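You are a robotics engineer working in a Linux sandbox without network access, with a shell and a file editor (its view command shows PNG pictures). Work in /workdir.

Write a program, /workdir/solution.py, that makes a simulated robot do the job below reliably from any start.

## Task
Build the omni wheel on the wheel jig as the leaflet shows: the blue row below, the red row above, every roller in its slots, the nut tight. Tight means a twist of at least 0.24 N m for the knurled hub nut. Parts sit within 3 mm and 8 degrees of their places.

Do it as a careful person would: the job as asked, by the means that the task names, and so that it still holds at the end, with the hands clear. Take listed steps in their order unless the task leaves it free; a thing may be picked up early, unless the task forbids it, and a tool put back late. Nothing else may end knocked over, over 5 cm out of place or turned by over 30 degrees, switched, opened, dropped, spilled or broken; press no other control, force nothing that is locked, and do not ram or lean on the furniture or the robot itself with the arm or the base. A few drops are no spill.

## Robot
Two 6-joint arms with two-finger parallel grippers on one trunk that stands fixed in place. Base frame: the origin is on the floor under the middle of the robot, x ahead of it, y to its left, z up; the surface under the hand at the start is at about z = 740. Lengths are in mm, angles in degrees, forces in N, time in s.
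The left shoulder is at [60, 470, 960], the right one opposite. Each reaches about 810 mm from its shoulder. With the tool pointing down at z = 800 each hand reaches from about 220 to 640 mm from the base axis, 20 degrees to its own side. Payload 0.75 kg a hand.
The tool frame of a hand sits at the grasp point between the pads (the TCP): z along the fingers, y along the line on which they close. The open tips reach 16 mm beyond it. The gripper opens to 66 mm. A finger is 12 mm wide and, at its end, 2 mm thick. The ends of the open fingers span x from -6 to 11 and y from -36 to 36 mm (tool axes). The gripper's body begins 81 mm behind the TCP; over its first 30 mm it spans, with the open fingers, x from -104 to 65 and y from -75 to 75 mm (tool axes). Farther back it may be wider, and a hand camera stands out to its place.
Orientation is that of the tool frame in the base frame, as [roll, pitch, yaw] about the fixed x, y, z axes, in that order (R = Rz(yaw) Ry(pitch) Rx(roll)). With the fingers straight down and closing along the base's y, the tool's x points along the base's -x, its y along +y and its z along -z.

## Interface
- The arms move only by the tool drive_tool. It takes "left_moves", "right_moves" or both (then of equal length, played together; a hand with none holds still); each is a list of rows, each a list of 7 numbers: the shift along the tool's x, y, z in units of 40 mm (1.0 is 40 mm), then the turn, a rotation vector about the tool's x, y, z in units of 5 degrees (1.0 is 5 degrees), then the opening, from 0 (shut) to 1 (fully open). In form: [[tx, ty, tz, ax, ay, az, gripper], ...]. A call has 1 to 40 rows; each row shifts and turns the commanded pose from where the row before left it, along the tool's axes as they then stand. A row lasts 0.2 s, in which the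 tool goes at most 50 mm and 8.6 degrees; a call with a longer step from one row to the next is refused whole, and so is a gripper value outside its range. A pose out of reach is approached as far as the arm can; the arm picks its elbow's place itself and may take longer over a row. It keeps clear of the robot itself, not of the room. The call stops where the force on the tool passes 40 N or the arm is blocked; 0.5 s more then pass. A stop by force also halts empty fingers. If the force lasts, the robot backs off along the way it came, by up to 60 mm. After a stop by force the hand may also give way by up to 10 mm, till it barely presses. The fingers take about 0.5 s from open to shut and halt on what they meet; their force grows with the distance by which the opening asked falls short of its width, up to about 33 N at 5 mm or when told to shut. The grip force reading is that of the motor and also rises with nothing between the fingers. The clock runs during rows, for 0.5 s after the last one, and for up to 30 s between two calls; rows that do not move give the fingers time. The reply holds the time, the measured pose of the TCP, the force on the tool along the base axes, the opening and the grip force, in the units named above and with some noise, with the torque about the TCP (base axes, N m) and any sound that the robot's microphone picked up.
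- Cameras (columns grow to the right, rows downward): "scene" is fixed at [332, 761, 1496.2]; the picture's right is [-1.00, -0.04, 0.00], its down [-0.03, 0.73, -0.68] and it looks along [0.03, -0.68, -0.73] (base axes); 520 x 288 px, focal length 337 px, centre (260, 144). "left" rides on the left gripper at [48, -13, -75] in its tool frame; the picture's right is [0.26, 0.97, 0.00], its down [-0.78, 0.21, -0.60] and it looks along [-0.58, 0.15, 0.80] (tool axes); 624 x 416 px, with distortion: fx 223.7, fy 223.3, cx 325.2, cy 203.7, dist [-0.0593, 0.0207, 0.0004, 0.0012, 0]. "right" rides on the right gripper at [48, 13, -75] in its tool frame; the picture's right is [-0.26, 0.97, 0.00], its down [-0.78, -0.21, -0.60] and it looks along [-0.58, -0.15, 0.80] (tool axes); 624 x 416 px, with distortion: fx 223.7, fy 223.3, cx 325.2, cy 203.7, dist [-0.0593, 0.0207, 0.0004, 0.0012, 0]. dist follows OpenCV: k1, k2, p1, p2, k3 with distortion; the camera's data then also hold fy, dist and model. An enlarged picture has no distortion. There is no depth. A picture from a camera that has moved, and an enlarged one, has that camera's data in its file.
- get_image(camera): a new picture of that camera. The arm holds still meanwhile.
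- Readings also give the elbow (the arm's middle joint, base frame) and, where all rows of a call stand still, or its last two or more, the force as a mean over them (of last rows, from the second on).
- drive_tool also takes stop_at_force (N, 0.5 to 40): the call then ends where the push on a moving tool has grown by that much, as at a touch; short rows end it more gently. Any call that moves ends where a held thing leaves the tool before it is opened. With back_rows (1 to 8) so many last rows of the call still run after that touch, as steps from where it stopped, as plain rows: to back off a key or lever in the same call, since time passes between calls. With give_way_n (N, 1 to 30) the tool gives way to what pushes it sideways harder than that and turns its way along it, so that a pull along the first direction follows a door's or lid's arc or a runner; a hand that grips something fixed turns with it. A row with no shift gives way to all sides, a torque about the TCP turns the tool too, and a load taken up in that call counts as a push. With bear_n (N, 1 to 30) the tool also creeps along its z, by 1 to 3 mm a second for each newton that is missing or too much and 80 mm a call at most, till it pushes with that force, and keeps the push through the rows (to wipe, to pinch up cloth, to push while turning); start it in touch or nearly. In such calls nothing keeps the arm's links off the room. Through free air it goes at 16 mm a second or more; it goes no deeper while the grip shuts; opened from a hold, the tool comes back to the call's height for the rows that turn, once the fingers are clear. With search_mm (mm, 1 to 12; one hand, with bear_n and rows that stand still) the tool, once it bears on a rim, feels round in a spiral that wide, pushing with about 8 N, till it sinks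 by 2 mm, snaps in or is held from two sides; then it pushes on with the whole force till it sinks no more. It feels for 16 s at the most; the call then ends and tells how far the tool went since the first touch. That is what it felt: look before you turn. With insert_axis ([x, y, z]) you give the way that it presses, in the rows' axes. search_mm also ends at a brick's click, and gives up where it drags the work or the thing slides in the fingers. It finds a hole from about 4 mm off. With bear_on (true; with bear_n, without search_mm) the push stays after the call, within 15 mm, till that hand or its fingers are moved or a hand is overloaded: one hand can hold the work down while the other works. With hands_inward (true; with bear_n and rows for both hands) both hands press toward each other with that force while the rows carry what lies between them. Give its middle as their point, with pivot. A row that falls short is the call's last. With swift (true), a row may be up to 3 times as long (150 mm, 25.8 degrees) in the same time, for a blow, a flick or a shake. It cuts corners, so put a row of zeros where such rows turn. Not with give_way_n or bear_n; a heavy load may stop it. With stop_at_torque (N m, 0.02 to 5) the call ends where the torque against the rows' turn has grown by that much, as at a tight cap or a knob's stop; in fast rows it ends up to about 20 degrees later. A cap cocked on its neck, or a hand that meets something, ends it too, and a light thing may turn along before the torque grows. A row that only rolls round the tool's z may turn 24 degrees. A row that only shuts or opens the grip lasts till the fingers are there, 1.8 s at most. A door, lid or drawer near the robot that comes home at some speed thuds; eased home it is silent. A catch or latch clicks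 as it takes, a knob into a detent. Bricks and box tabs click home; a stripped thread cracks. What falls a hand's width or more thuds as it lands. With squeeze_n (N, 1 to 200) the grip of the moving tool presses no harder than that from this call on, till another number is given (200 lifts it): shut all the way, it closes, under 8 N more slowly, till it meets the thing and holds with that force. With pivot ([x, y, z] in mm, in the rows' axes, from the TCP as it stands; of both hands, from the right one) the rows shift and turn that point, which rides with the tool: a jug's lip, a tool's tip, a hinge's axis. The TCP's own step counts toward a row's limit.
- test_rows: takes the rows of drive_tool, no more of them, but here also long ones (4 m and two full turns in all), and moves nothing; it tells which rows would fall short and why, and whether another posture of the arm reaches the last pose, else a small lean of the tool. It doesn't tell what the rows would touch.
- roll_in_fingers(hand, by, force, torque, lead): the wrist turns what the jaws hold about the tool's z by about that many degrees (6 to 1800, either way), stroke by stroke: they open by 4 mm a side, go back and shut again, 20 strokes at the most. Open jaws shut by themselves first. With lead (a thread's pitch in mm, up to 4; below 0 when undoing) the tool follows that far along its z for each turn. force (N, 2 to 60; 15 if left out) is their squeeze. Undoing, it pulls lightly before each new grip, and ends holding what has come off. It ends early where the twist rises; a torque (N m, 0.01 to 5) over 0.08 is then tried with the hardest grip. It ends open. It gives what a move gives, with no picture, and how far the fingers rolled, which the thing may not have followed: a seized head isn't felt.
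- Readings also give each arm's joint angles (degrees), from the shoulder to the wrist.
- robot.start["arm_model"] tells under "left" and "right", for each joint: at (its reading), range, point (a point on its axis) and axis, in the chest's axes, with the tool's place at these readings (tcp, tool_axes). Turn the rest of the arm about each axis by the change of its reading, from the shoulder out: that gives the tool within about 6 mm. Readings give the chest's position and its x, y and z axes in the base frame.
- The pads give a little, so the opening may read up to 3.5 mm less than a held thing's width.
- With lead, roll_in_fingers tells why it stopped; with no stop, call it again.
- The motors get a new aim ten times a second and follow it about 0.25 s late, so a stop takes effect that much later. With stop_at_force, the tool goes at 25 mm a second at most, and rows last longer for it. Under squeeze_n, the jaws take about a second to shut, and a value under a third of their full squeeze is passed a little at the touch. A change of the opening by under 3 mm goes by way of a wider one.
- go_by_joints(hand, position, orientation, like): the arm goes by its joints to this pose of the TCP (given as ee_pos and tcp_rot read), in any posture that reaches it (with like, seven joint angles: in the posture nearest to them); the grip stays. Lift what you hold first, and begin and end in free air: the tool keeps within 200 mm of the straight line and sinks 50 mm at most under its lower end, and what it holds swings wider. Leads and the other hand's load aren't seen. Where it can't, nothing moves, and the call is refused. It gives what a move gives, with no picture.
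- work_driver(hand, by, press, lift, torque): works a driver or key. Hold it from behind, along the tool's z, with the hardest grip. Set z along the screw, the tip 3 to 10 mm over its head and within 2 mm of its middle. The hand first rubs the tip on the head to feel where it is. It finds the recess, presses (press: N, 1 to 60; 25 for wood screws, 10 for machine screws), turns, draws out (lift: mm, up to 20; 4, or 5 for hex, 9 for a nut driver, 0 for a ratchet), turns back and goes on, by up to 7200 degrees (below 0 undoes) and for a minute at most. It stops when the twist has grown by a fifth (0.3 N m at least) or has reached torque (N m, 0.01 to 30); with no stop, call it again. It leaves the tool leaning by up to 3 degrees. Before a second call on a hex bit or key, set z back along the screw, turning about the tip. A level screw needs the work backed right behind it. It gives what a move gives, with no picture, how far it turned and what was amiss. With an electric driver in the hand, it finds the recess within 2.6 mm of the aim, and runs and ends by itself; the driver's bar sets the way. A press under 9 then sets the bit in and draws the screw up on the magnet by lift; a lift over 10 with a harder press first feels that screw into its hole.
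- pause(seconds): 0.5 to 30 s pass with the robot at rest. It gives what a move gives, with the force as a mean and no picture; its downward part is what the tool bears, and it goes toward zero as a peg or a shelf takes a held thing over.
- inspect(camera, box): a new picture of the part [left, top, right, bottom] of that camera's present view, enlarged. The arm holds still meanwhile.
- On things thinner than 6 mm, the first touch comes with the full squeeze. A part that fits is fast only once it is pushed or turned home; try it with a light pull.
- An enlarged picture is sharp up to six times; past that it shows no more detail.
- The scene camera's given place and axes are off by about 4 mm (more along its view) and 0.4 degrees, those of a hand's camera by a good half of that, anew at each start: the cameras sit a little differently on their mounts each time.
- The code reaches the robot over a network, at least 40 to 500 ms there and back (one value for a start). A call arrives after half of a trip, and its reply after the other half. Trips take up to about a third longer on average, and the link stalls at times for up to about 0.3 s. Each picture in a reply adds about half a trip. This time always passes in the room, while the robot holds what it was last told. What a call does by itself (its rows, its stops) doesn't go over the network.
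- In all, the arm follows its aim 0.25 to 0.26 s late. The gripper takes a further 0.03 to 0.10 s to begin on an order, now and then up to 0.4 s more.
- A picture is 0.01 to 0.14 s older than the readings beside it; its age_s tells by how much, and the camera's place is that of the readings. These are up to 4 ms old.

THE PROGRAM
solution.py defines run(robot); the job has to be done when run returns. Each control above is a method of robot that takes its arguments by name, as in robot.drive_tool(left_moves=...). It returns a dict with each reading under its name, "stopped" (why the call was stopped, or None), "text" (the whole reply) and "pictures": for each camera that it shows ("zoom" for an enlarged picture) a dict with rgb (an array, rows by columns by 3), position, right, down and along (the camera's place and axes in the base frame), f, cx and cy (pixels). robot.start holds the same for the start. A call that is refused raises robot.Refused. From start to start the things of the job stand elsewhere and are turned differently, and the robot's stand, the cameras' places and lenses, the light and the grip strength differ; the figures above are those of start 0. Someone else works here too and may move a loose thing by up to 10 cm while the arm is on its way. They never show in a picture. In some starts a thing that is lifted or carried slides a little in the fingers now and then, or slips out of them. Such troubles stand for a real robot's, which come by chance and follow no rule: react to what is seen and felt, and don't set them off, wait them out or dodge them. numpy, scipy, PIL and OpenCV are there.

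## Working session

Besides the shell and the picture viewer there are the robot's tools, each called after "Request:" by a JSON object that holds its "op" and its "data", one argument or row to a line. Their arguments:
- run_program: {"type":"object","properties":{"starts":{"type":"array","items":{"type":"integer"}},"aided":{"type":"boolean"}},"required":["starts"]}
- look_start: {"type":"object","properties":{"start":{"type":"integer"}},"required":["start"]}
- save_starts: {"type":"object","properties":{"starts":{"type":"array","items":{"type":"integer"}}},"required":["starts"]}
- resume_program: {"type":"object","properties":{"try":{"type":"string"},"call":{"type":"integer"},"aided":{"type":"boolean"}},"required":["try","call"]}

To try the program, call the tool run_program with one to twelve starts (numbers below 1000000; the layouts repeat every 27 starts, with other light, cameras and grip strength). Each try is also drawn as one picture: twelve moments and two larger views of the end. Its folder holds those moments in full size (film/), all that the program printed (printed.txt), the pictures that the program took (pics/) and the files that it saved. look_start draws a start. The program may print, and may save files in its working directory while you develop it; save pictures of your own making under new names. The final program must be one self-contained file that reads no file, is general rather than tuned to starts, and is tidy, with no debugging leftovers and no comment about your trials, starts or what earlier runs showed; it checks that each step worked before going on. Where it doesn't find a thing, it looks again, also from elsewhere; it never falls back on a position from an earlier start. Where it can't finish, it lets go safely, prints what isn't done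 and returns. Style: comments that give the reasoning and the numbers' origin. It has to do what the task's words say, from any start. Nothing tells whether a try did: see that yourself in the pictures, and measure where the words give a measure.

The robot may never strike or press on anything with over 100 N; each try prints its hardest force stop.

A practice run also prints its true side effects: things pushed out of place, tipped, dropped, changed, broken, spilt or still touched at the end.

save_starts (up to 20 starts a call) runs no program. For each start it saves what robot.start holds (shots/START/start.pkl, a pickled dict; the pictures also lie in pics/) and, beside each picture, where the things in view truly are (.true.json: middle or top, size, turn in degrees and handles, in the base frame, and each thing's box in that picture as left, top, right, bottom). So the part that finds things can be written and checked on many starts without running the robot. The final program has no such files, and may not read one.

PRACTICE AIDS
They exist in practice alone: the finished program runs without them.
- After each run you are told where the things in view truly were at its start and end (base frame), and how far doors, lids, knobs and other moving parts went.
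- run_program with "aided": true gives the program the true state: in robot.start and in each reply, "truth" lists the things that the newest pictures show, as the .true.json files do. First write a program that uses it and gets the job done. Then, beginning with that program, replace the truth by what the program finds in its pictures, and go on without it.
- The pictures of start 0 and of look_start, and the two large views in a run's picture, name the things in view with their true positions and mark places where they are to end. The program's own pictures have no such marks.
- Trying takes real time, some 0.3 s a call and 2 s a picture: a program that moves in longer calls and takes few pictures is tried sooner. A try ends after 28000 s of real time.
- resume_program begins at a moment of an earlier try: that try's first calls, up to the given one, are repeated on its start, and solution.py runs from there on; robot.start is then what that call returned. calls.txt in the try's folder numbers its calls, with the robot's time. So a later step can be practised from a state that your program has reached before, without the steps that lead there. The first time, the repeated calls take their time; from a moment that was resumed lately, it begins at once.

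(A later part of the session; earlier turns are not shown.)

```bash
cd /workdir; grep -n -B22 -A25 "missed the hub" runs/027_start40/notes.txt | cut -c1-170; echo; tail -45 runs/027_start44/notes.txt | cut -c1-170
```

```text
35-in hand 131 [-0.6 -0.4 -1.0 -0.2 1.6 -0.3] [62.5] [6.8 -0.4 12.6] 20.60
36-goal cost 2.21 0
37-in hand 135 [0.2 -0.1 -0.5 0.0 0.3 0.0] [57.8] [7.0 -0.5 12.1] 20.60
38-  at 12 [-0.2 -1.8 -0.1 0.6] [-0.2 0.5] 1.19
39-  at 8 [0.1 -0.1 0.1 0.3] [0.1 0.3] 1.27
40-  at 5 [0.7 0.3 0.3 0.5] [0.0 0.1] 1.13
41-  at 2.00 [-0.2 1.7 -0.2 -1.1] [0.7 0.4] 0.57
42-  at 0.00 [0.2 0.7 -0.3 1.1] [0.4 0.2] 1.41
43-down [0.2 0.7 -0.3 1.1] [0.4 0.2] 1.41
44-#### STATE 0 call 142 wall 442 cpu 49 mem 384
45-== plan 142 hub [300.0 243.3 776.0] left 1.40 22 True [21.0 20.8]
46-saw 145 hub [-0.2 -0.1 -0.1 -0.1 0.1 -0.7] 0.61
47-saw 147 hub [0.3 0.0 -0.2 -0.0 -0.0 -0.0] 0.59
48-  at 36.12 [0.4 -0.7 0.1 3.1] [-0.9 -1.3] 3.85
49-  at 28.12 [-1.9 1.3 -0.0 -2.2] [-0.0 -0.1] 0.39
50-  at 19.12 [-1.1 1.3 -0.1 -0.3] [0.2 -0.1] 0.82
51-  at 10.12 [-0.4 -0.4 -0.0 -0.5] [-0.1 -0.0] -0.22
52-  at 6 [1.1 -1.0 0.1 0.3] [-0.2 -0.2] -0.02
53-  at 2.50 [1.0 -0.8 0.1 1.0] [-0.1 -0.2] 1.43
54-  at 0 [-0.4 -0.0 0.2 -0.5] [0.3 0.3] 0.46
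55-closing [-0.4 -0.0 0.2 -0.5] 0.46
56-closed [0.1 -0.3 0.0 -0.7] 0.00 25.90
57:TROUBLE 156 the fingers missed the hub [301.0 243.8 799.3]
58-examined 185 hub [349.2 285.4 776.3] 0.66 3
59-found hub [349.2 285.4 776.3] 0.66
60-== plan 185 hub [349.2 285.4 776.3] left 1.39 22 True [20.8 20.8]
61-saw 188 hub [-0.1 -0.6 -0.2 -0.2 0.2 -0.2] 0.59
62-saw 190 hub [0.2 0.2 -0.1 -0.0 -0.1 0.3] 0.60
63-  at 36.15 [-0.0 0.9 -0.0 0.2] [-0.3 -1.3] 3.28
64-  at 28.15 [-1.4 0.3 -0.2 -0.6] [-0.3 -0.6] 2.12
65-  at 19.15 [0.1 -0.2 -0.4 -0.7] [-0.3 -0.7] 1.46
66-  at 10.15 [0.7 0.0 0.1 0.9] [-0.1 -0.5] 2.92
67-  at 6 [-1.2 1.0 0.2 -1.2] [0.3 0.2] 1.24
68-  at 2.50 [0.2 0.1 0.3 1.1] [0.0 -0.1] 2.74
69-  at 0 [-0.3 -1.1 -0.4 -0.5] [-0.4 -0.0] 1.43
70-closing [-0.4 -0.0 0.2 -1.4] 0.45
71-closed [-0.2 0.2 0.3 -1.5] 21.50 19.00
72-in hand 202 [-0.2 -0.2 -0.1 0.2 -0.1 -0.1] [61.6] [19.8 -0.2 55.1] 21.50
73-goal cost 0.69 0
74-in hand 206 [0.0 0.1 -0.0 -0.0 -0.0 0.0] [54.0] [19.9 -0.1 55.1] 21.50
75-  at 17.12 [0.6 -0.4 0.0 1.1] [-0.6 -0.7] 0.56
76-  at 13.12 [-0.4 0.4 0.1 -2.2] [-0.2 -0.3] -0.01
77-  at 10.12 [-0.5 0.6 0.1 -0.5] [-0.1 -0.3] -0.01
78-  at 5.06 [0.1 0.3 0.2 -0.1] [-0.1 -0.3] -0.12
79-  at 0.00 [1.1 -0.4 -0.1 4.7] [-0.3 -0.7] 1.62
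80-down [0.8 -0.9 -0.1 0.3] [-0.4 -0.4] 3.63
81-examined 226 hub [509.8 42.6 804.3] 0.55 3
82-   sits hub [-0.2 -0.4 0.8] 0.56

  turn 60 [-10.6] [-0.8 -0.1 0.1 0.7] 32.30 25.70
  turn 105 [-7.0] [-0.9 -0.6 -0.1 0.0] 32.30 26.20
  turn 60 [-8.4] [-2.0 1.7 -0.1 -2.2] 33.10 26.50
  turn 105 [-5.6] [-0.6 1.7 -0.2 -2.5] 33.10 26.60
  turn 60 [-6.0] [-1.3 0.3 0.1 -0.2] 32.00 25.80
  turn 105 [-0.6] [-1.0 0.5 0.1 -0.7] 32.00 25.40
  turn 60 [-9.0] [-1.5 0.9 0.1 -0.4] 32.90 25.90
  turn 75 [-8.0] [-1.5 1.0 -0.3 -0.4] 32.90 25.80
  turn 90 [-5.5] [-1.0 0.5 -0.3 -0.6] 32.90 25.80
  turn 105 [-7.0] [-0.9 0.6 -0.2 -0.5] 32.90 25.40
  turn 15 [0.7] [0.6 0.2 0.2 -1.0] 32.00 26.00
  turn 30 [11.5] [0.2 0.2 0.4 -0.6] 32.00 26.10
  turn 45 [6.5] [0.7 -0.2 0.5 -0.8] 32.00 26.20
  turn 60 [29.9 20.9 22.3] [-0.2 0.5 1.2 -0.7] 32.30 25.70
  turn 65 [35.6 34.4 29.7] [-0.2 0.6 1.7 -0.7] 32.40 26.00
  turn 70 [27.9] [-0.3 0.6 1.3 -0.8] 32.60 26.20
  turn 75 [17.8] [-0.3 0.5 1.2 -0.7] 32.80 26.00
  turn 80 [6.9] [-0.8 1.3 0.7 -0.6] 32.80 25.70
  turn 85 [-11.3] [-1.0 1.7 -0.4 -0.7] 32.10 25.80
  turn 13 [21.1] [-0.2 0.1 1.4 -2.4] 32.70 26.50
  turn 18 [17.1] [-1.4 -0.1 1.0 -2.5] 32.70 25.90
  turn 23 [4.6] [-2.0 0.3 0.7 -2.7] 32.80 25.90
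  turn 28 [6.9] [-1.6 0.3 0.2 -3.0] 32.20 26.00
  turn 33 [20.8] [-1.6 0.4 1.1 -2.9] 32.20 25.90
  turn 21 [13.0] [-0.3 0.0 0.8 -0.8] 32.90 26.00
  turn 26 [3.2] [-0.8 -0.1 0.2 -1.0] 32.60 25.70
  turn 31 [-0.2] [-1.1 0.1 0.4 -1.1] 32.30 26.00
  turn 36 [26.8] [-0.4 -0.1 1.5 -1.3] 32.10 26.50
  turn 41 [31.2] [-0.4 -0.0 1.5 -1.3] 32.40 26.10
  turn 46 [13.5] [-0.9 0.3 1.0 -1.3] 33.10 26.30
  turn 51 [1.3] [-0.3 0.0 0.5 -1.5] 33.10 26.00
  turn 56 [0.3] [-0.9 0.3 0.1 -1.7] 32.60 26.10
  turn 61 [2.4] [-1.6 1.7 0.5 -1.7] 32.10 25.80
  turn 29 [4.5] [0.1 0.2 0.6 -2.0] 32.80 25.90
  turn 34 [18.3] [0.1 0.2 1.2 -1.9] 32.00 26.10
  turn 39 [32.8] [0.4 0.0 1.8 -1.9] 32.30 25.70
  turn 44 [20.3] [-0.0 0.0 1.3 -1.9] 32.40 26.00
  turn 49 [18.6] [-0.1 0.1 1.1 -2.1] 33.00 26.00
  turn 54 [5.4] [-0.8 0.7 0.4 -2.0] 33.00 26.10
  turn 59 [-2.8] [-1.1 1.0 -0.0 -1.6] 32.30 25.90
examined 1393 nut [561.5 99.2 838.3] 0.70 3
   sits nut [-0.2 0.1 0.5] 1.39
wheel 1410 [-0.1 0.3 -0.1 -0.1 -0.8 -2.3] 0.63
#### STATE 19 call 1412 wall 3300 cpu 116 mem 384
END twist 0.33 steps left 0
```

```bash
cd /workdir; free -m; cat /sys/fs/cgroup/memory.max 2>/dev/null; nproc; for f in runs/02[347]_start*/notes.txt; do awk -v f=$f '/== plan/{n++; p=$0} /TROUBLE/{print f, "pick#" n, substr(p,1,60), "|", substr($0,1,150)}' $f; done | sed 's/runs\///; s/notes.txt//; s/the commanded pose is now the measured one//' | cut -c1-230
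```

```text
               total        used        free      shared  buff/cache   available
Mem:            3984         404        3541          13         302        3580
Swap:              0           0           0
2
023_start0/ pick#4 == plan 240 roller [300.0 93.7 750.8] left 4.84 34.60 True [ | TROUBLE 287 the roller is not in its seat [493.1 30.0 899.2]
023_start0/ pick#12 == plan 758 blue cover [439.1 379.8 754.2] left 0.98 38 True | TROUBLE 802 the blue cover is not in its seat [490.0 52.5 906.4]
023_start0/ pick#13 == plan 831 blue cover [511.6 48.9 816.1] left 1.13 38 True  | TROUBLE 881 the blue cover is not in its seat [495.0 86.0 899.8]
023_start0/ pick#14 == plan 910 blue cover [511.4 49.2 816.7] left 1.12 38 True  | TROUBLE 954 the blue cover is not in its seat [494.9 86.7 900.6]
023_start0/ pick#15 == plan 984 blue cover [511.4 49.3 816.3] left 1.69 38 True  | TROUBLE 1017 the left arm fell short [512.0 50.0 832.6]
023_start0/ pick#16 == plan 1045 blue cover [510.9 49.3 816.2] left 1.58 38 True | TROUBLE 1092 the blue cover is not in its seat [494.5 85.6 904.7]
023_start0/ pick#17 == plan 1121 blue cover [511.2 49.2 815.5] left 2.44 38 True | TROUBLE 1166 the blue cover is not in its seat [495.0 86.7 904.5]
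023_start0/ pick#18 == plan 1195 blue cover [510.9 49.3 816.5] left 1.15 38 True | TROUBLE 1241 the blue cover is not in its seat [493.5 87.2 902.7]
023_start0/ pick#19 == plan 1270 blue cover [510.8 49.6 816.7] left 1.14 38 True | TROUBLE 1320 the blue cover is not in its seat [494.1 86.9 903.6]
023_start0/ pick#20 == plan 1349 blue cover [511.2 49.0 816.7] left 1.19 38 True | TROUBLE 1395 the blue cover is not in its seat [494.7 87.3 901.8]
023_start0/ pick#21 == plan 1424 blue cover [511.1 49.4 816.3] left 1.38 38 True | TROUBLE 1472 the blue cover is not in its seat [490.4 53.3 911.3]
023_start0/ pick#22 == plan 1501 blue cover [511.4 49.1 816.4] left 1.14 38 True | TROUBLE 1533 stopped in row 4 (left hand): the held thing left the tool;  [510.0 49.6 835.6]
023_start0/ pick#23 == plan 1561 blue cover [511.2 49.4 815.9] left 1.86 38 True | TROUBLE 1607 the blue cover is not in its seat [494.4 87.4 902.0]
023_start2/ pick#4 == plan 211 hub [374.2 175.5 776.1] left 0.00 22 True [0.3 0 | TROUBLE 250 the hub is not in its seat [490.8 178.3 908.7]
023_start3/ pick#3 == plan 186 hub [363.5 -135.9 776.0] left 3.88 22 True [30.0 | TROUBLE 195 the hub is not where it was [357.6 -128.3 839.6]
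023_start3/ pick#21 == plan 1004 red cover [509.6 378.9 751.2] left 1.10 38 True | TROUBLE 1047 the red cover is not in its seat [500.5 79.3 926.6]
023_start5/ pick#6 == plan 558 roller [349.1 -198.8 750.9] right 4.62 34.60 Tru | TROUBLE 563 the roller is not where it was [350.9 -193.7 797.4]
023_start5/ pick#17 == plan 1023 roller [526.7 -117.8 751.2] right 13.46 22.20 T | TROUBLE 1028 the roller is not where it was [524.2 -116.8 798.6]
023_start8/ pick#22 == plan 957 roller [591.5 -271.7 750.9] right 16.94 34.60 Fa | TROUBLE 964 the roller is not where it was [589.7 -266.0 796.1]
023_start8/ pick#25 == plan 1075 red cover [651.4 420.5 753.8] left 1.12 38 True | TROUBLE 1122 the red cover is not in its seat [548.9 128.2 923.4]
023_start9/ pick#11 == plan 523 blue cover [439.0 399.7 753.9] left 0.57 38 True | TROUBLE 537 stopped in row 11 (left hand): the held thing left the tool;  [484.7 337.8 808.9]
023_start9/ pick#21 == plan 985 red cover [590.5 376.5 754.3] left 1.31 38 True  | TROUBLE 1036 the red cover is not in its seat [493.4 87.6 929.9]
024_start10/ pick#4 == plan 232 hub [336.1 32.6 776.0] left 0.03 22 True [3.0 2. | TROUBLE 236 the hub is not where it was [337.0 32.1 899.1]
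024_start10/ pick#18 == plan 823 roller [467.1 184.2 761.2] left 21.76 22.20 True | TROUBLE 871 the roller is not in its seat [507.7 209.5 916.4]
024_start10/ pick#20 == plan 1076 roller [330.0 0.0 751.0] left 1.73 34.60 True [ | TROUBLE 1120 the roller is not in its seat [507.5 210.4 917.0]
024_start10/ pick#21 == plan 1285 roller [678.9 250.8 751.7] left 11.90 34.60 Tru | TROUBLE 1325 the roller is not in its seat [507.7 211.4 916.4]
024_start10/ pick#22 == plan 1523 roller [644.7 174.7 751.9] left 12.72 34.60 Tru | TROUBLE 1574 the roller is not in its seat [505.8 211.6 915.6]
024_start10/ pick#23 == plan 1753 roller [599.2 208.1 751.2] left 3.68 34.60 True | TROUBLE 1790 the roller is not in its seat [507.1 212.3 916.8]
024_start10/ pick#24 == plan 1958 roller [653.9 187.0 751.9] left 16.38 22.20 Tru | TROUBLE 2006 the roller is not in its seat [505.6 214.0 915.4]
024_start11/ pick#6 == plan 332 roller [350.0 -40.0 751.0] left 6.83 34.60 True  | TROUBLE 379 the roller is not in its seat [532.2 66.4 894.6]
024_start11/ pick#12 == plan 690 roller [633.3 33.6 751.6] right 1006.52 22.20 Fa | TROUBLE 690 no hand can get at the roller [467.3 65.8 890.4]
024_start11/ pick#13 == plan 738 roller [633.2 33.8 751.9] right 1006.52 22.20 Fa | TROUBLE 738 no hand can get at the roller [584.9 58.7 844.4]
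024_start11/ pick#14 == plan 786 roller [633.0 33.8 752.3] right 1006.23 22.20 Fa | TROUBLE 786 no hand can get at the roller [584.8 58.6 847.7]
024_start11/ pick#15 == plan 843 roller [633.1 33.7 751.9] right 1006.23 22.20 Fa | TROUBLE 843 no hand can get at the roller [584.7 58.6 845.1]
024_start11/ pick#16 == plan 891 roller [633.4 33.7 751.8] right 1006.00 22.20 Fa | TROUBLE 891 no hand can get at the roller [584.3 59.5 848.4]
024_start11/ pick#17 == plan 950 roller [633.3 33.8 752.2] right 1006.92 22.20 Fa | TROUBLE 950 no hand can get at the roller [584.3 60.1 846.4]
024_start11/ pick#18 == plan 998 roller [633.3 33.6 751.4] right 1006.06 22.20 Fa | TROUBLE 998 no hand can get at the roller [584.6 59.4 846.9]
024_start11/ pick#19 == plan 1055 roller [633.3 33.7 751.9] right 1006.06 22.20 F | TROUBLE 1055 no hand can get at the roller [584.7 59.1 848.5]
024_start11/ pick#20 == plan 1103 roller [633.4 33.6 751.7] right 1006.06 22.20 F | TROUBLE 1103 no hand can get at the roller [584.1 58.6 849.3]
024_start11/ pick#21 == plan 1151 roller [633.2 33.6 751.7] right 1007.44 22.20 F | TROUBLE 1151 no hand can get at the roller [583.9 59.7 847.0]
024_start11/ pick#27 == plan 1424 roller [546.6 -309.1 751.0] right 8.03 34.60 Tr | TROUBLE 1471 the roller is not in its seat [459.0 85.7 916.9]
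024_start11/ pick#31 == plan 1631 roller [633.1 33.7 752.1] left 1009.75 34.60 Tr | TROUBLE 1631 no hand can get at the roller [517.7 51.0 920.8]
024_start12/ pick#5 == plan 278 roller [427.3 65.9 750.9] left 6.94 34.60 True [ | TROUBLE 301 the roller has shifted in the fingers [550.0 31.2 830.3]
024_start12/ pick#6 == plan 343 roller [325.7 29.2 750.6] left 6.89 34.60 True [ | TROUBLE 364 the roller has shifted in the fingers [548.2 31.2 827.9]
024_start12/ pick#7 == plan 406 roller [324.2 29.1 750.2] left 6.89 34.60 True [ | TROUBLE 425 the roller has shifted in the fingers [548.8 30.8 827.0]
024_start13/ pick#8 == plan 394 roller [288.7 52.6 751.0] left 6.96 34.60 True [ | TROUBLE 415 the roller has shifted in the fingers [542.3 24.9 829.1]
024_start13/ pick#9 == plan 454 roller [329.9 102.4 750.7] left 6.96 34.60 True  | TROUBLE 476 the roller has shifted in the fingers [540.0 26.4 826.1]
024_start13/ pick#11 == plan 581 roller [587.5 -296.1 751.1] right 11.42 34.60 Tr | TROUBLE 605 the roller has shifted in the fingers [537.0 59.4 829.7]
024_start14/ pick#20 == plan 873 roller [325.0 0.0 751.0] left 2.97 34.60 True [5 | TROUBLE 918 the roller is not in its seat [502.3 259.6 910.4]
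024_start15/ pick#21 == plan 931 red cover [630.5 443.4 747.5] left 0.34 38 True  | TROUBLE 948 stopped in row 11 (left hand): the held thing left the tool;  [641.0 397.4 897.6]
024_start16/ pick#13 == plan 612 roller [445.4 258.1 751.0] left 13.20 22.20 True | TROUBLE 615 the roller is not where it was [444.5 262.0 857.2]
024_start4/ pick#18 == plan 866 roller [689.9 -338.8 751.3] right 14.90 34.60 Tr | TROUBLE 905 the roller is not in its seat [514.7 -123.4 913.0]
024_start4/ pick#20 == plan 978 red cover [595.2 263.8 754.2] left 4.29 38 True  | TROUBLE 998 stopped in row 6 (left hand): the held thing left the tool;  [593.3 264.0 795.0]
024_start4/ pick#21 == plan 1026 red cover [596.2 262.5 754.5] left 4.22 38 True | TROUBLE 1058 the left hand does not follow [510.9 -49.4 840.8]
024_start6/ pick#7 == plan 674 roller [365.0 -30.0 751.0] left 7.52 34.60 True  | TROUBLE 696 the roller has shifted in the fingers [538.5 -20.2 828.9]
024_start6/ pick#8 == plan 901 roller [396.2 49.0 751.4] left 6.93 34.60 True [ | TROUBLE 953 the roller is not in its seat [504.1 -23.7 896.1]
024_start6/ pick#10 == plan 1025 roller [310.5 -154.9 750.9] right 10.54 34.60 T | TROUBLE 1047 the roller has shifted in the fingers [538.9 14.5 827.9]
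024_start6/ pick#12 == plan 1131 roller [532.5 -321.4 751.0] right 10.82 34.60 T | TROUBLE 1151 the roller has shifted in the fingers [511.9 32.4 832.3]
024_start6/ pick#13 == plan 1196 roller [348.7 -52.5 751.1] left 4.46 34.60 True | TROUBLE 1243 the roller is not in its seat [493.4 75.3 890.7]
024_start6/ pick#17 == plan 1424 roller [489.0 -111.5 759.0] right 7.61 34.60 Tr | TROUBLE 1466 the roller is not in its seat [512.3 -51.7 899.5]
024_start6/ pick#24 == plan 1782 red cover [558.7 312.9 754.9] left 2.14 38 True | TROUBLE 1820 stopped in row 12 (left hand): the force on the tool passed its limit at 40 N (the readings are from after the stop); the commanded po
027_start18/ pick#14 == plan 689 roller [350.0 10.0 751.0] left 2.37 34.60 True [ | TROUBLE 698 the roller is not where it was [351.4 13.0 797.2]
027_start29/ pick#8 == plan 417 roller [294.6 162.0 751.0] left 3.21 34.60 True  | TROUBLE 462 the roller is not in its seat [471.5 206.4 886.6]
027_start29/ pick#21 == plan 1036 roller [350.0 10.0 751.0] left 2.71 34.60 True  | TROUBLE 1060 stopped in row 16 (left hand): the held thing left the tool;  [477.2 105.3 866.9]
027_start31/ pick#4 == plan 462 blue disc [446.3 78.8 757.8] right 4.44 54 True  | TROUBLE 478 stopped in row 11 (right hand): the held thing left the tool;  [466.3 30.5 826.5]
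027_start31/ pick#22 == plan 1524 nut [332.3 -396.4 746.1] right 1.38 33.40 True  | TROUBLE 1530 the nut is not where it was [334.3 -394.9 785.8]
027_start37/ pick#24 == plan 1083 red cover [628.3 423.1 747.5] left 0.33 38 True | TROUBLE 1098 stopped in row 6 (left hand): the held thing left the tool;  [628.9 422.0 791.1]
027_start40/ pick#2 == plan 142 hub [300.0 243.3 776.0] left 1.40 22 True [21.0  | TROUBLE 156 the fingers missed the hub [301.0 243.8 799.3]
```

View /workdir/runs/027_start44/film.png

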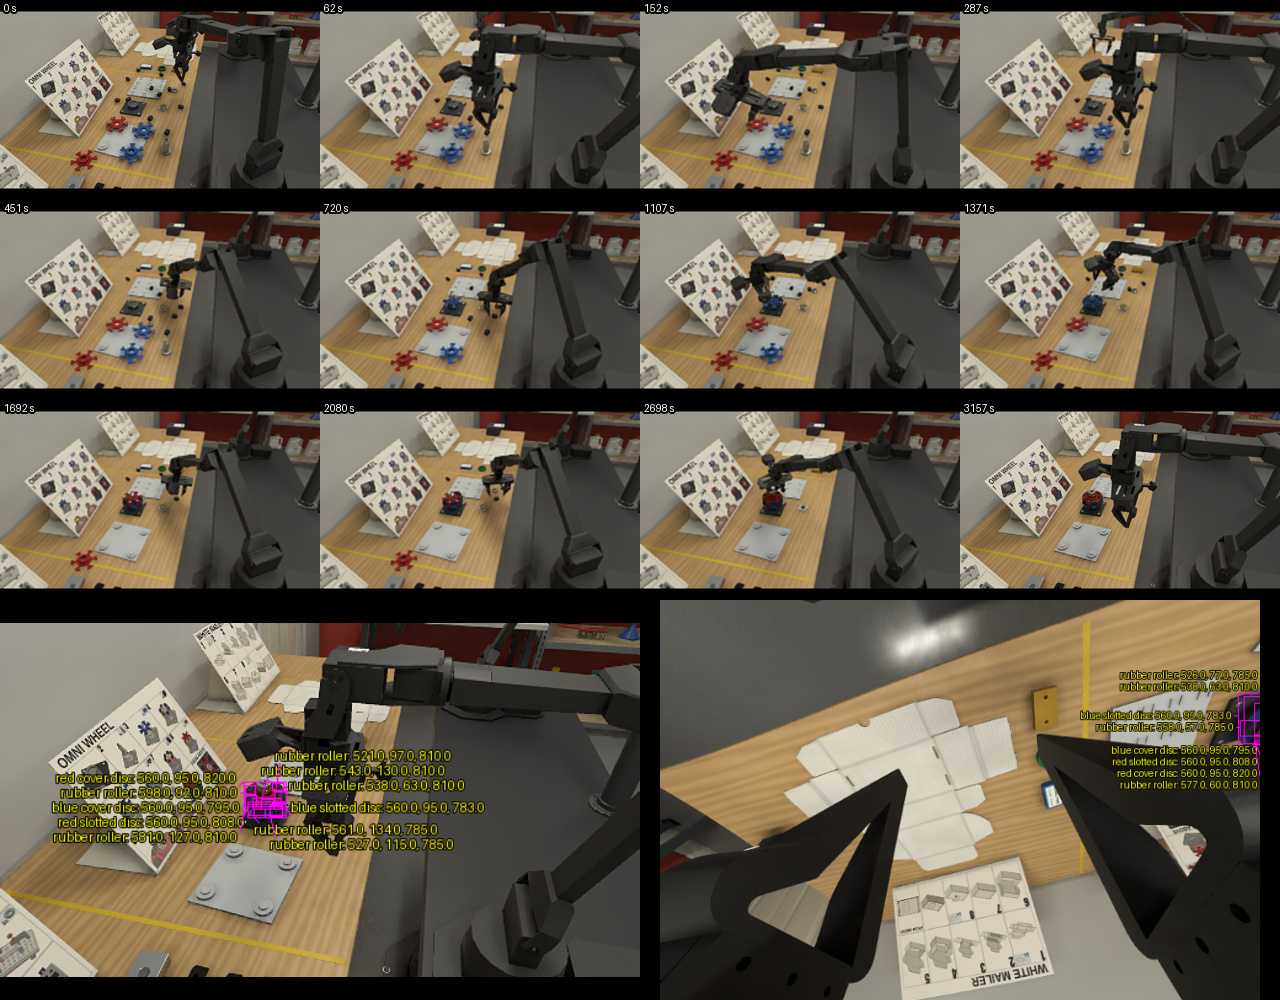

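```bash
cd /workdir; cp -r parts dev/parts_v4; cat dev/ed.py dev/logw.py dev/off.py dev/t_dry.py dev/show.py; grep -n '" " in\|split()' parts/*.py
```

```text
def sub(f,a,b):
    s=open(f).read();assert s.count(a)==1,(f,a,s.count(a));open(f,'w').write(s.replace(a,b))
P='parts/5_plan.py';J='parts/6_job.py';A='parts/3_arm.py';V='parts/4_vision.py'
import pickle,time
class Watchdog(BaseException): pass
class Log:
    """wraps robot; keeps replies without pixels (pics are in pics/NNN_cam.png)"""
    def __init__(s,robot):
        s._r=robot; s.start=robot.start; s.Refused=robot.Refused; s.n=0; s.t0=time.time(); s.f=open('log.pkl','wb'); s.put('start',{},robot.start)
    def put(s,n,kw,r):
        r=dict(r); r['pictures']={c:{k:v for k,v in p.items() if k!='rgb'} for c,p in r.get('pictures',{}).items()}
        pickle.dump((n,kw,r),s.f); s.f.flush()
    def __getattr__(s,n):
        def f(**kw):
            s.n+=1
            if s.n>2800 or time.time()-s.t0>4500: raise Watchdog('watchdog %d %.0f'%(s.n,time.time()-s.t0))
            try: r=getattr(s._r,n)(**kw)
            except s.Refused as e: s.put(n,kw,{'text':'REFUSED '+str(e)}); raise
            s.put(n,kw,r); return r
        return f
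def load(d,pics=True):
    import cv2
    out=[];f=open(d+'/log.pkl','rb')
    while True:
        try: out.append(pickle.load(f))
        except EOFError: break
    if pics:
        import glob
        F=sorted(glob.glob(d+'/pics/*_zoom.png'),key=lambda f:int(f.split('/')[-1].split('_')[0]))
        Z=[(i,r['pictures']['zoom']) for i,(n,kw,r) in enumerate(out) if n=='inspect' and 'zoom' in r['pictures']]
        if F and F[0].split('/')[-1].startswith('000'): F=F[1:]
        for (i,p),f in zip(Z,F):
            p['file']=f
            if pics is True or i in pics: p['rgb']=cv2.imread(f)[...,::-1].copy()
    return out
class Fake:
    def __init__(s,start): s.start=start
import sys,pickle,time,json,glob;sys.path.insert(0,'/workdir/dev')
import lib
from lib import *
from logw import *
exec(open('/workdir/dev/t_common.py').read())
def note(*w):
    if w: print(*map(fmt,w))
lib.note=note
np.set_printoptions(precision=2,suppress=True,linewidth=200)
def replay(d,pics=True):
    L=load(d,pics);arms={s:Arm(Fake(L[0][2]),s) for s in('left','right')};views=[]
    for a in arms.values():
        if a.side in L[0][2]['pictures']: a.read(L[0][2]);a.know_camera(L[0][2]['pictures'][a.side])
    for i,(n,kw,r) in enumerate(L):
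        if n=='inspect' and kw['camera'] in arms:
            if 'rgb' in r['pictures']['zoom']:
                v=View(arms[kw['camera']],r['pictures']['zoom']);v.n=i;v.truth=r.get('truth');views.append(v)
        elif n=='get_image' and kw['camera'] in arms: arms[kw['camera']].know_camera(r['pictures'][kw['camera']])
        elif 'left_ee_pos' in r:
            for a in arms.values(): a.read(r)
    return list(arms.values()),views,L
def truth(s):
    D={}
    for f in glob.glob(f'/workdir/shots/{s%27}/pics/*.true.json'):
        for t in json.load(open(f))['things']: D[(t['name'],tuple(t['centre']))]=t
    return list(D.values())
def save(name,im): cv2.imwrite(name,np.ascontiguousarray(im[...,::-1]))
def tile(ims,cols,sc=1):
    h=max(i.shape[0] for i in ims);w=max(i.shape[1] for i in ims);M=np.zeros((h*((len(ims)+cols-1)//cols),w*cols,3),np.uint8)
    for k,i in enumerate(ims): M[k//cols*h:k//cols*h+i.shape[0],k%cols*w:k%cols*w+i.shape[1]]=i
    return cv2.resize(M,None,fx=sc,fy=sc,interpolation=cv2.INTER_AREA)
def mosaic(views,z=748,step=1.5):
    g=level_grid(BENCH,z,step);S=[]
    for v in views:
        im,ok=v.from_above(g);im=im.astype(np.float32);im[~ok]=np.nan;S.append(im)
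    import warnings;warnings.simplefilter('ignore')
    return np.nan_to_num(np.nanmedian(S,0)).astype(np.uint8)[::-1]
def draw(view,things,others=(),n=260,up=1):
    im=cv2.resize(view.rgb,None,fx=up,fy=up,interpolation=cv2.INTER_CUBIC)
    for t in things:
        P,N=visible_edges(t,view,others,n);o=[1]*len(P)
        for (u,v),oo in zip((view.pixels(P)+.5)*up-.5,o):
            if 0<=u<im.shape[1]-1 and 0<=v<im.shape[0]-1: im[int(round(v)),int(round(u))]=(0,255,0) if oo else (255,0,255)
    return im
def crop(view,thing,things=None,size=400,margin=1.15,n=260,others=()):
    import copy
    c=view.pixels(thing.middle);C=view.pixels(apply(thing.pose,np.concatenate(thing.shape.solids)));c=(C.min(0)+C.max(0))/2;r=np.abs(C-c).max()*margin;k=size/2/r
    M=np.array([[k,0,size/2-k*c[0]],[0,k,size/2-k*c[1]]]);v=copy.copy(view)
    v.rgb=cv2.warpAffine(view.rgb,M,(size,size),flags=cv2.INTER_CUBIC);v.free=cv2.warpAffine(view.free,M,(size,size));v.f=view.f*k;v.centre=view.centre*k+M[:,2]
    return draw(v,[thing] if things is None else things,others,n)
def scene(s,run='014'):
    arms,views,L=replay(f'/workdir/runs/{run}_start{s}');views=views[:48];E,T=pickle.load(open(f'/workdir/dev/found{s}.pkl','rb'))
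    for a,e in zip(arms,E): a.errors=e
    for v in views: v.update()
    return arms,views,[Thing(n,p) for n,p in T]
def aims(d):
    """per drive call: n, side, aim, q, time, rows"""
    L=load(d,False);A={s:Arm(Fake(L[0][2]),s) for s in('left','right')};out=[]
    for i,(n,kw,r) in enumerate(L):
        if n=='go_by_joints':
            a=A[kw['hand']];a.command=shift(*kw['position']);a.command[:3,:3]=Rotation.from_euler('xyz',kw['orientation'],degrees=True).as_matrix()
        if n=='drive_tool' and 'time' in r:
            s='left' if 'left_moves' in kw else 'right';a=A[s];a.read(r)
            if a.command is None: continue
            for row in kw[s+'_moves']: a.command=a.command@nudge(np.eye(4),np.array(row[:6])*[40,40,40,5,5,5])
            out.append((i,s,a.joints(a.command,False),a.q,r['time'],len(kw[s+'_moves']),a.jacobian(a.q),r))
            if r['stopped']: a.command=a.pose
    return out
def state(run,n):
    """job at the last state dump before call n, and the log"""
    f=[f for f in sorted(glob.glob(f'/workdir/runs/{run}/state*.pkl')) if int(f[-8:-4])<=n][-1];job=Job(Fake(None));restore(job,f);return job,load('/workdir/runs/'+run,[-1])
def viewat(job,L,i):
    n,kw,r=L[i];a=job.arms[kw['camera']=='right'];a.read(next(x[2] for x in L[i::-1] if 'left_ee_pos' in x[2]));p=dict(r['pictures']['zoom']);p['rgb']=cv2.imread(p['file'])[...,::-1].copy();return View(a,p)
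def viewsin(job,L,a,b): return [viewat(job,L,i) for i in range(a,b+1) if L[i][0]=='inspect']
# offline dry run: recorded survey pictures, ideal arm, no vision afterwards
import sys;sys.path.insert(0,'/workdir/dev')
from off import *
class Sim:
    class Refused(Exception): pass
    def __init__(s): s.n=0;s.t=0;s.w={'left':66,'right':66};s.turned=0
    def reply(s,a):
        s.n+=1;s.t+=1;q=a.joints(a.cmd,False);q=q-a.lag(q,1);T=a.frames(q,False)[-1]
        if near_trunk(a,a.joints(a.cmd,False)) : print('NEAR TRUNK')
        return {a.side+'_joint angles':np.insert(q*a.signs,2,0),a.side+'_ee_pos':T[:3,3],a.side+'_gripper_width':s.w[a.side],a.side+'_grip_force':0,a.side+'_ft_torque':[0,0,max(0,s.turned-2100)*.0045],'stopped':None,'text':''}
    def pause(s,seconds): return s.reply(job.working)
    def go_by_joints(s,hand,position,orientation,like):
        a=A[hand];a.cmd=shift(*position);a.cmd[:3,:3]=Rotation.from_euler('xyz',orientation,degrees=True).as_matrix();return s.reply(a)
    def drive_tool(s,**k):
        a=A['left' if 'left_moves' in k else 'right']
        for r in k[a.side+'_moves']:
            st=np.array(r[:6])*ROW;s.t+=.2
            if norm(st[:3])>50 or norm(st[3:])>8.6: print('LONG ROW',st);traceback.print_stack(limit=5)
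            a.cmd=a.cmd@nudge(np.eye(4),st);s.w[a.side]=r[6]*66 or s.hold-1
            if r[6]==0 and not job.steps: s.turned+=norm(st[3:])
            q=a.joints(a.cmd,False)
            if q[1]>69.5 or q[4]<12 or q[2]<20 or abs(q[5])>175: print('LIMIT',q.round())
        return s.reply(a)
for st in sys.argv[1:]:
    arms,views,L=replay(f'/workdir/runs/{st}',range(110));R=Sim();job=Job(R);job.arms=arms;A={a.side:a for a in arms};t0=time.time()
    for a in arms: a.robot=R;a.begin=lambda a=a:a.start_at(PARKED)
    job.scan=lambda s:views[:48];job.look_around=lambda p,*a:best_views(views[:48],p,5)
    def look(point,d,r,c):
        arm=min(arms,key=lambda arm: norm(arm.shoulder - point));V=viewpoints(arm,point,d,c,job.relief())
        if len(V)<c: print('few views',point,len(V))
        for t in V: job.travel(arm,arm.joints(t),TABLE+90)
    def examine(p):
        look(p.middle,190,0,3)
        if p not in job.things: print('doubtful',p.name,p.middle,p.score);p.score=.5
        return True
    job.examine=examine;job.inspect_wheel=lambda:[];job.observe=lambda *a:1;job.feel=lambda a:None
    pick=job.pick
    def pk(part,move): R.hold=move.width;pick(part,move)
    job.pick=pk
    out=[]
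    def nt(*w):
        if w and w[0]=='== plan': out.append('%s%s%.0f%s'%(w[2][0],w[4][0].upper(),w[5],'' if w[7] else '*'))
        elif w and w[0] in('TROUBLE','== stroke','socket'): note(*w)
        elif w and w[0]=='found': out.append('%s%.0f'%(w[1][0],w[3]*100))
        if w and w[0]=='TROUBLE': print(' '.join(out));pickle.dump(dict(things=[(t.name,t.pose,t.mounted) for t in job.things],clutter=job.clutter,bare=job.bare,err=[a.errors for a in arms],k=len(STEPS)-len(job.steps)),open('/tmp/stuck.pkl','wb'));sys.exit()
    lib.note=nt
    job.build();job.withdraw();print(st,' '.join(out),'calls',R.n,'sim',round(R.t),'cpu %.0f'%(time.time()-t0),'mem',resource.getrusage(0).ru_maxrss//1000,job.twist)
import sys;sys.path.insert(0,'/workdir/dev')
from off import *
# show.py cols scale run[:offset] call[xK] ... (xK: the K last pictures up to that call); several runs allowed
ims=[]
for w in sys.argv[3:]:
    if 'start' in w:
        d,_,o=w.partition(':');o=int(o or 0);L=load('/workdir/runs/'+d,[-1]);Z=[i for i,x in enumerate(L) if x[0]=='inspect'];continue
    n,_,k=w.partition('x')
    for i in [i for i in Z if i+o<=int(n)][-int(k or 1):]:
        im=cv2.imread(L[i][2]['pictures']['zoom']['file'])[...,::-1].copy();cv2.putText(im,str(i+o),(5,30),0,1,(0,255,0),2);ims.append(im)
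save('/tmp/m1.png',tile(ims,int(sys.argv[1]),float(sys.argv[2])))
parts/4_vision.py:356:    tries, symmetry, step = SEARCH[name.split()[-1]]
parts/4_vision.py:364:            rises |= {14} if name == "washer" else {4, 8, 13} if " " in name else set()
parts/4_vision.py:378:            if 20 < norm(place) < 50 and " " in top.name:
parts/4_vision.py:386:    _, symmetry, step = SEARCH[name.split()[-1]]
parts/4_vision.py:387:    spins, span = box([0], [0], range(0, symmetry, step)), 20 if name in FIXTURES else 10 if " " in name else 7
parts/5_plan.py:79:    kind = name.split()[-1]
parts/5_plan.py:169:    room = cv2.distanceTransform(np.pad(free, 1), cv2.DIST_L2, 3)[1:-1:5, 1:-1:5] - (48 if " " in part.name else 18)
parts/5_plan.py:179:                poses += list(shift(*grid[row, column]) @ rz(np.arange(0, SEARCH[part.name.split()[-1]][1], 20)))
parts/6_job.py:280:        if self.top() and " " in self.top().name and part.middle[2] < TABLE + 35 and self.under_rim(part) > 0:
```

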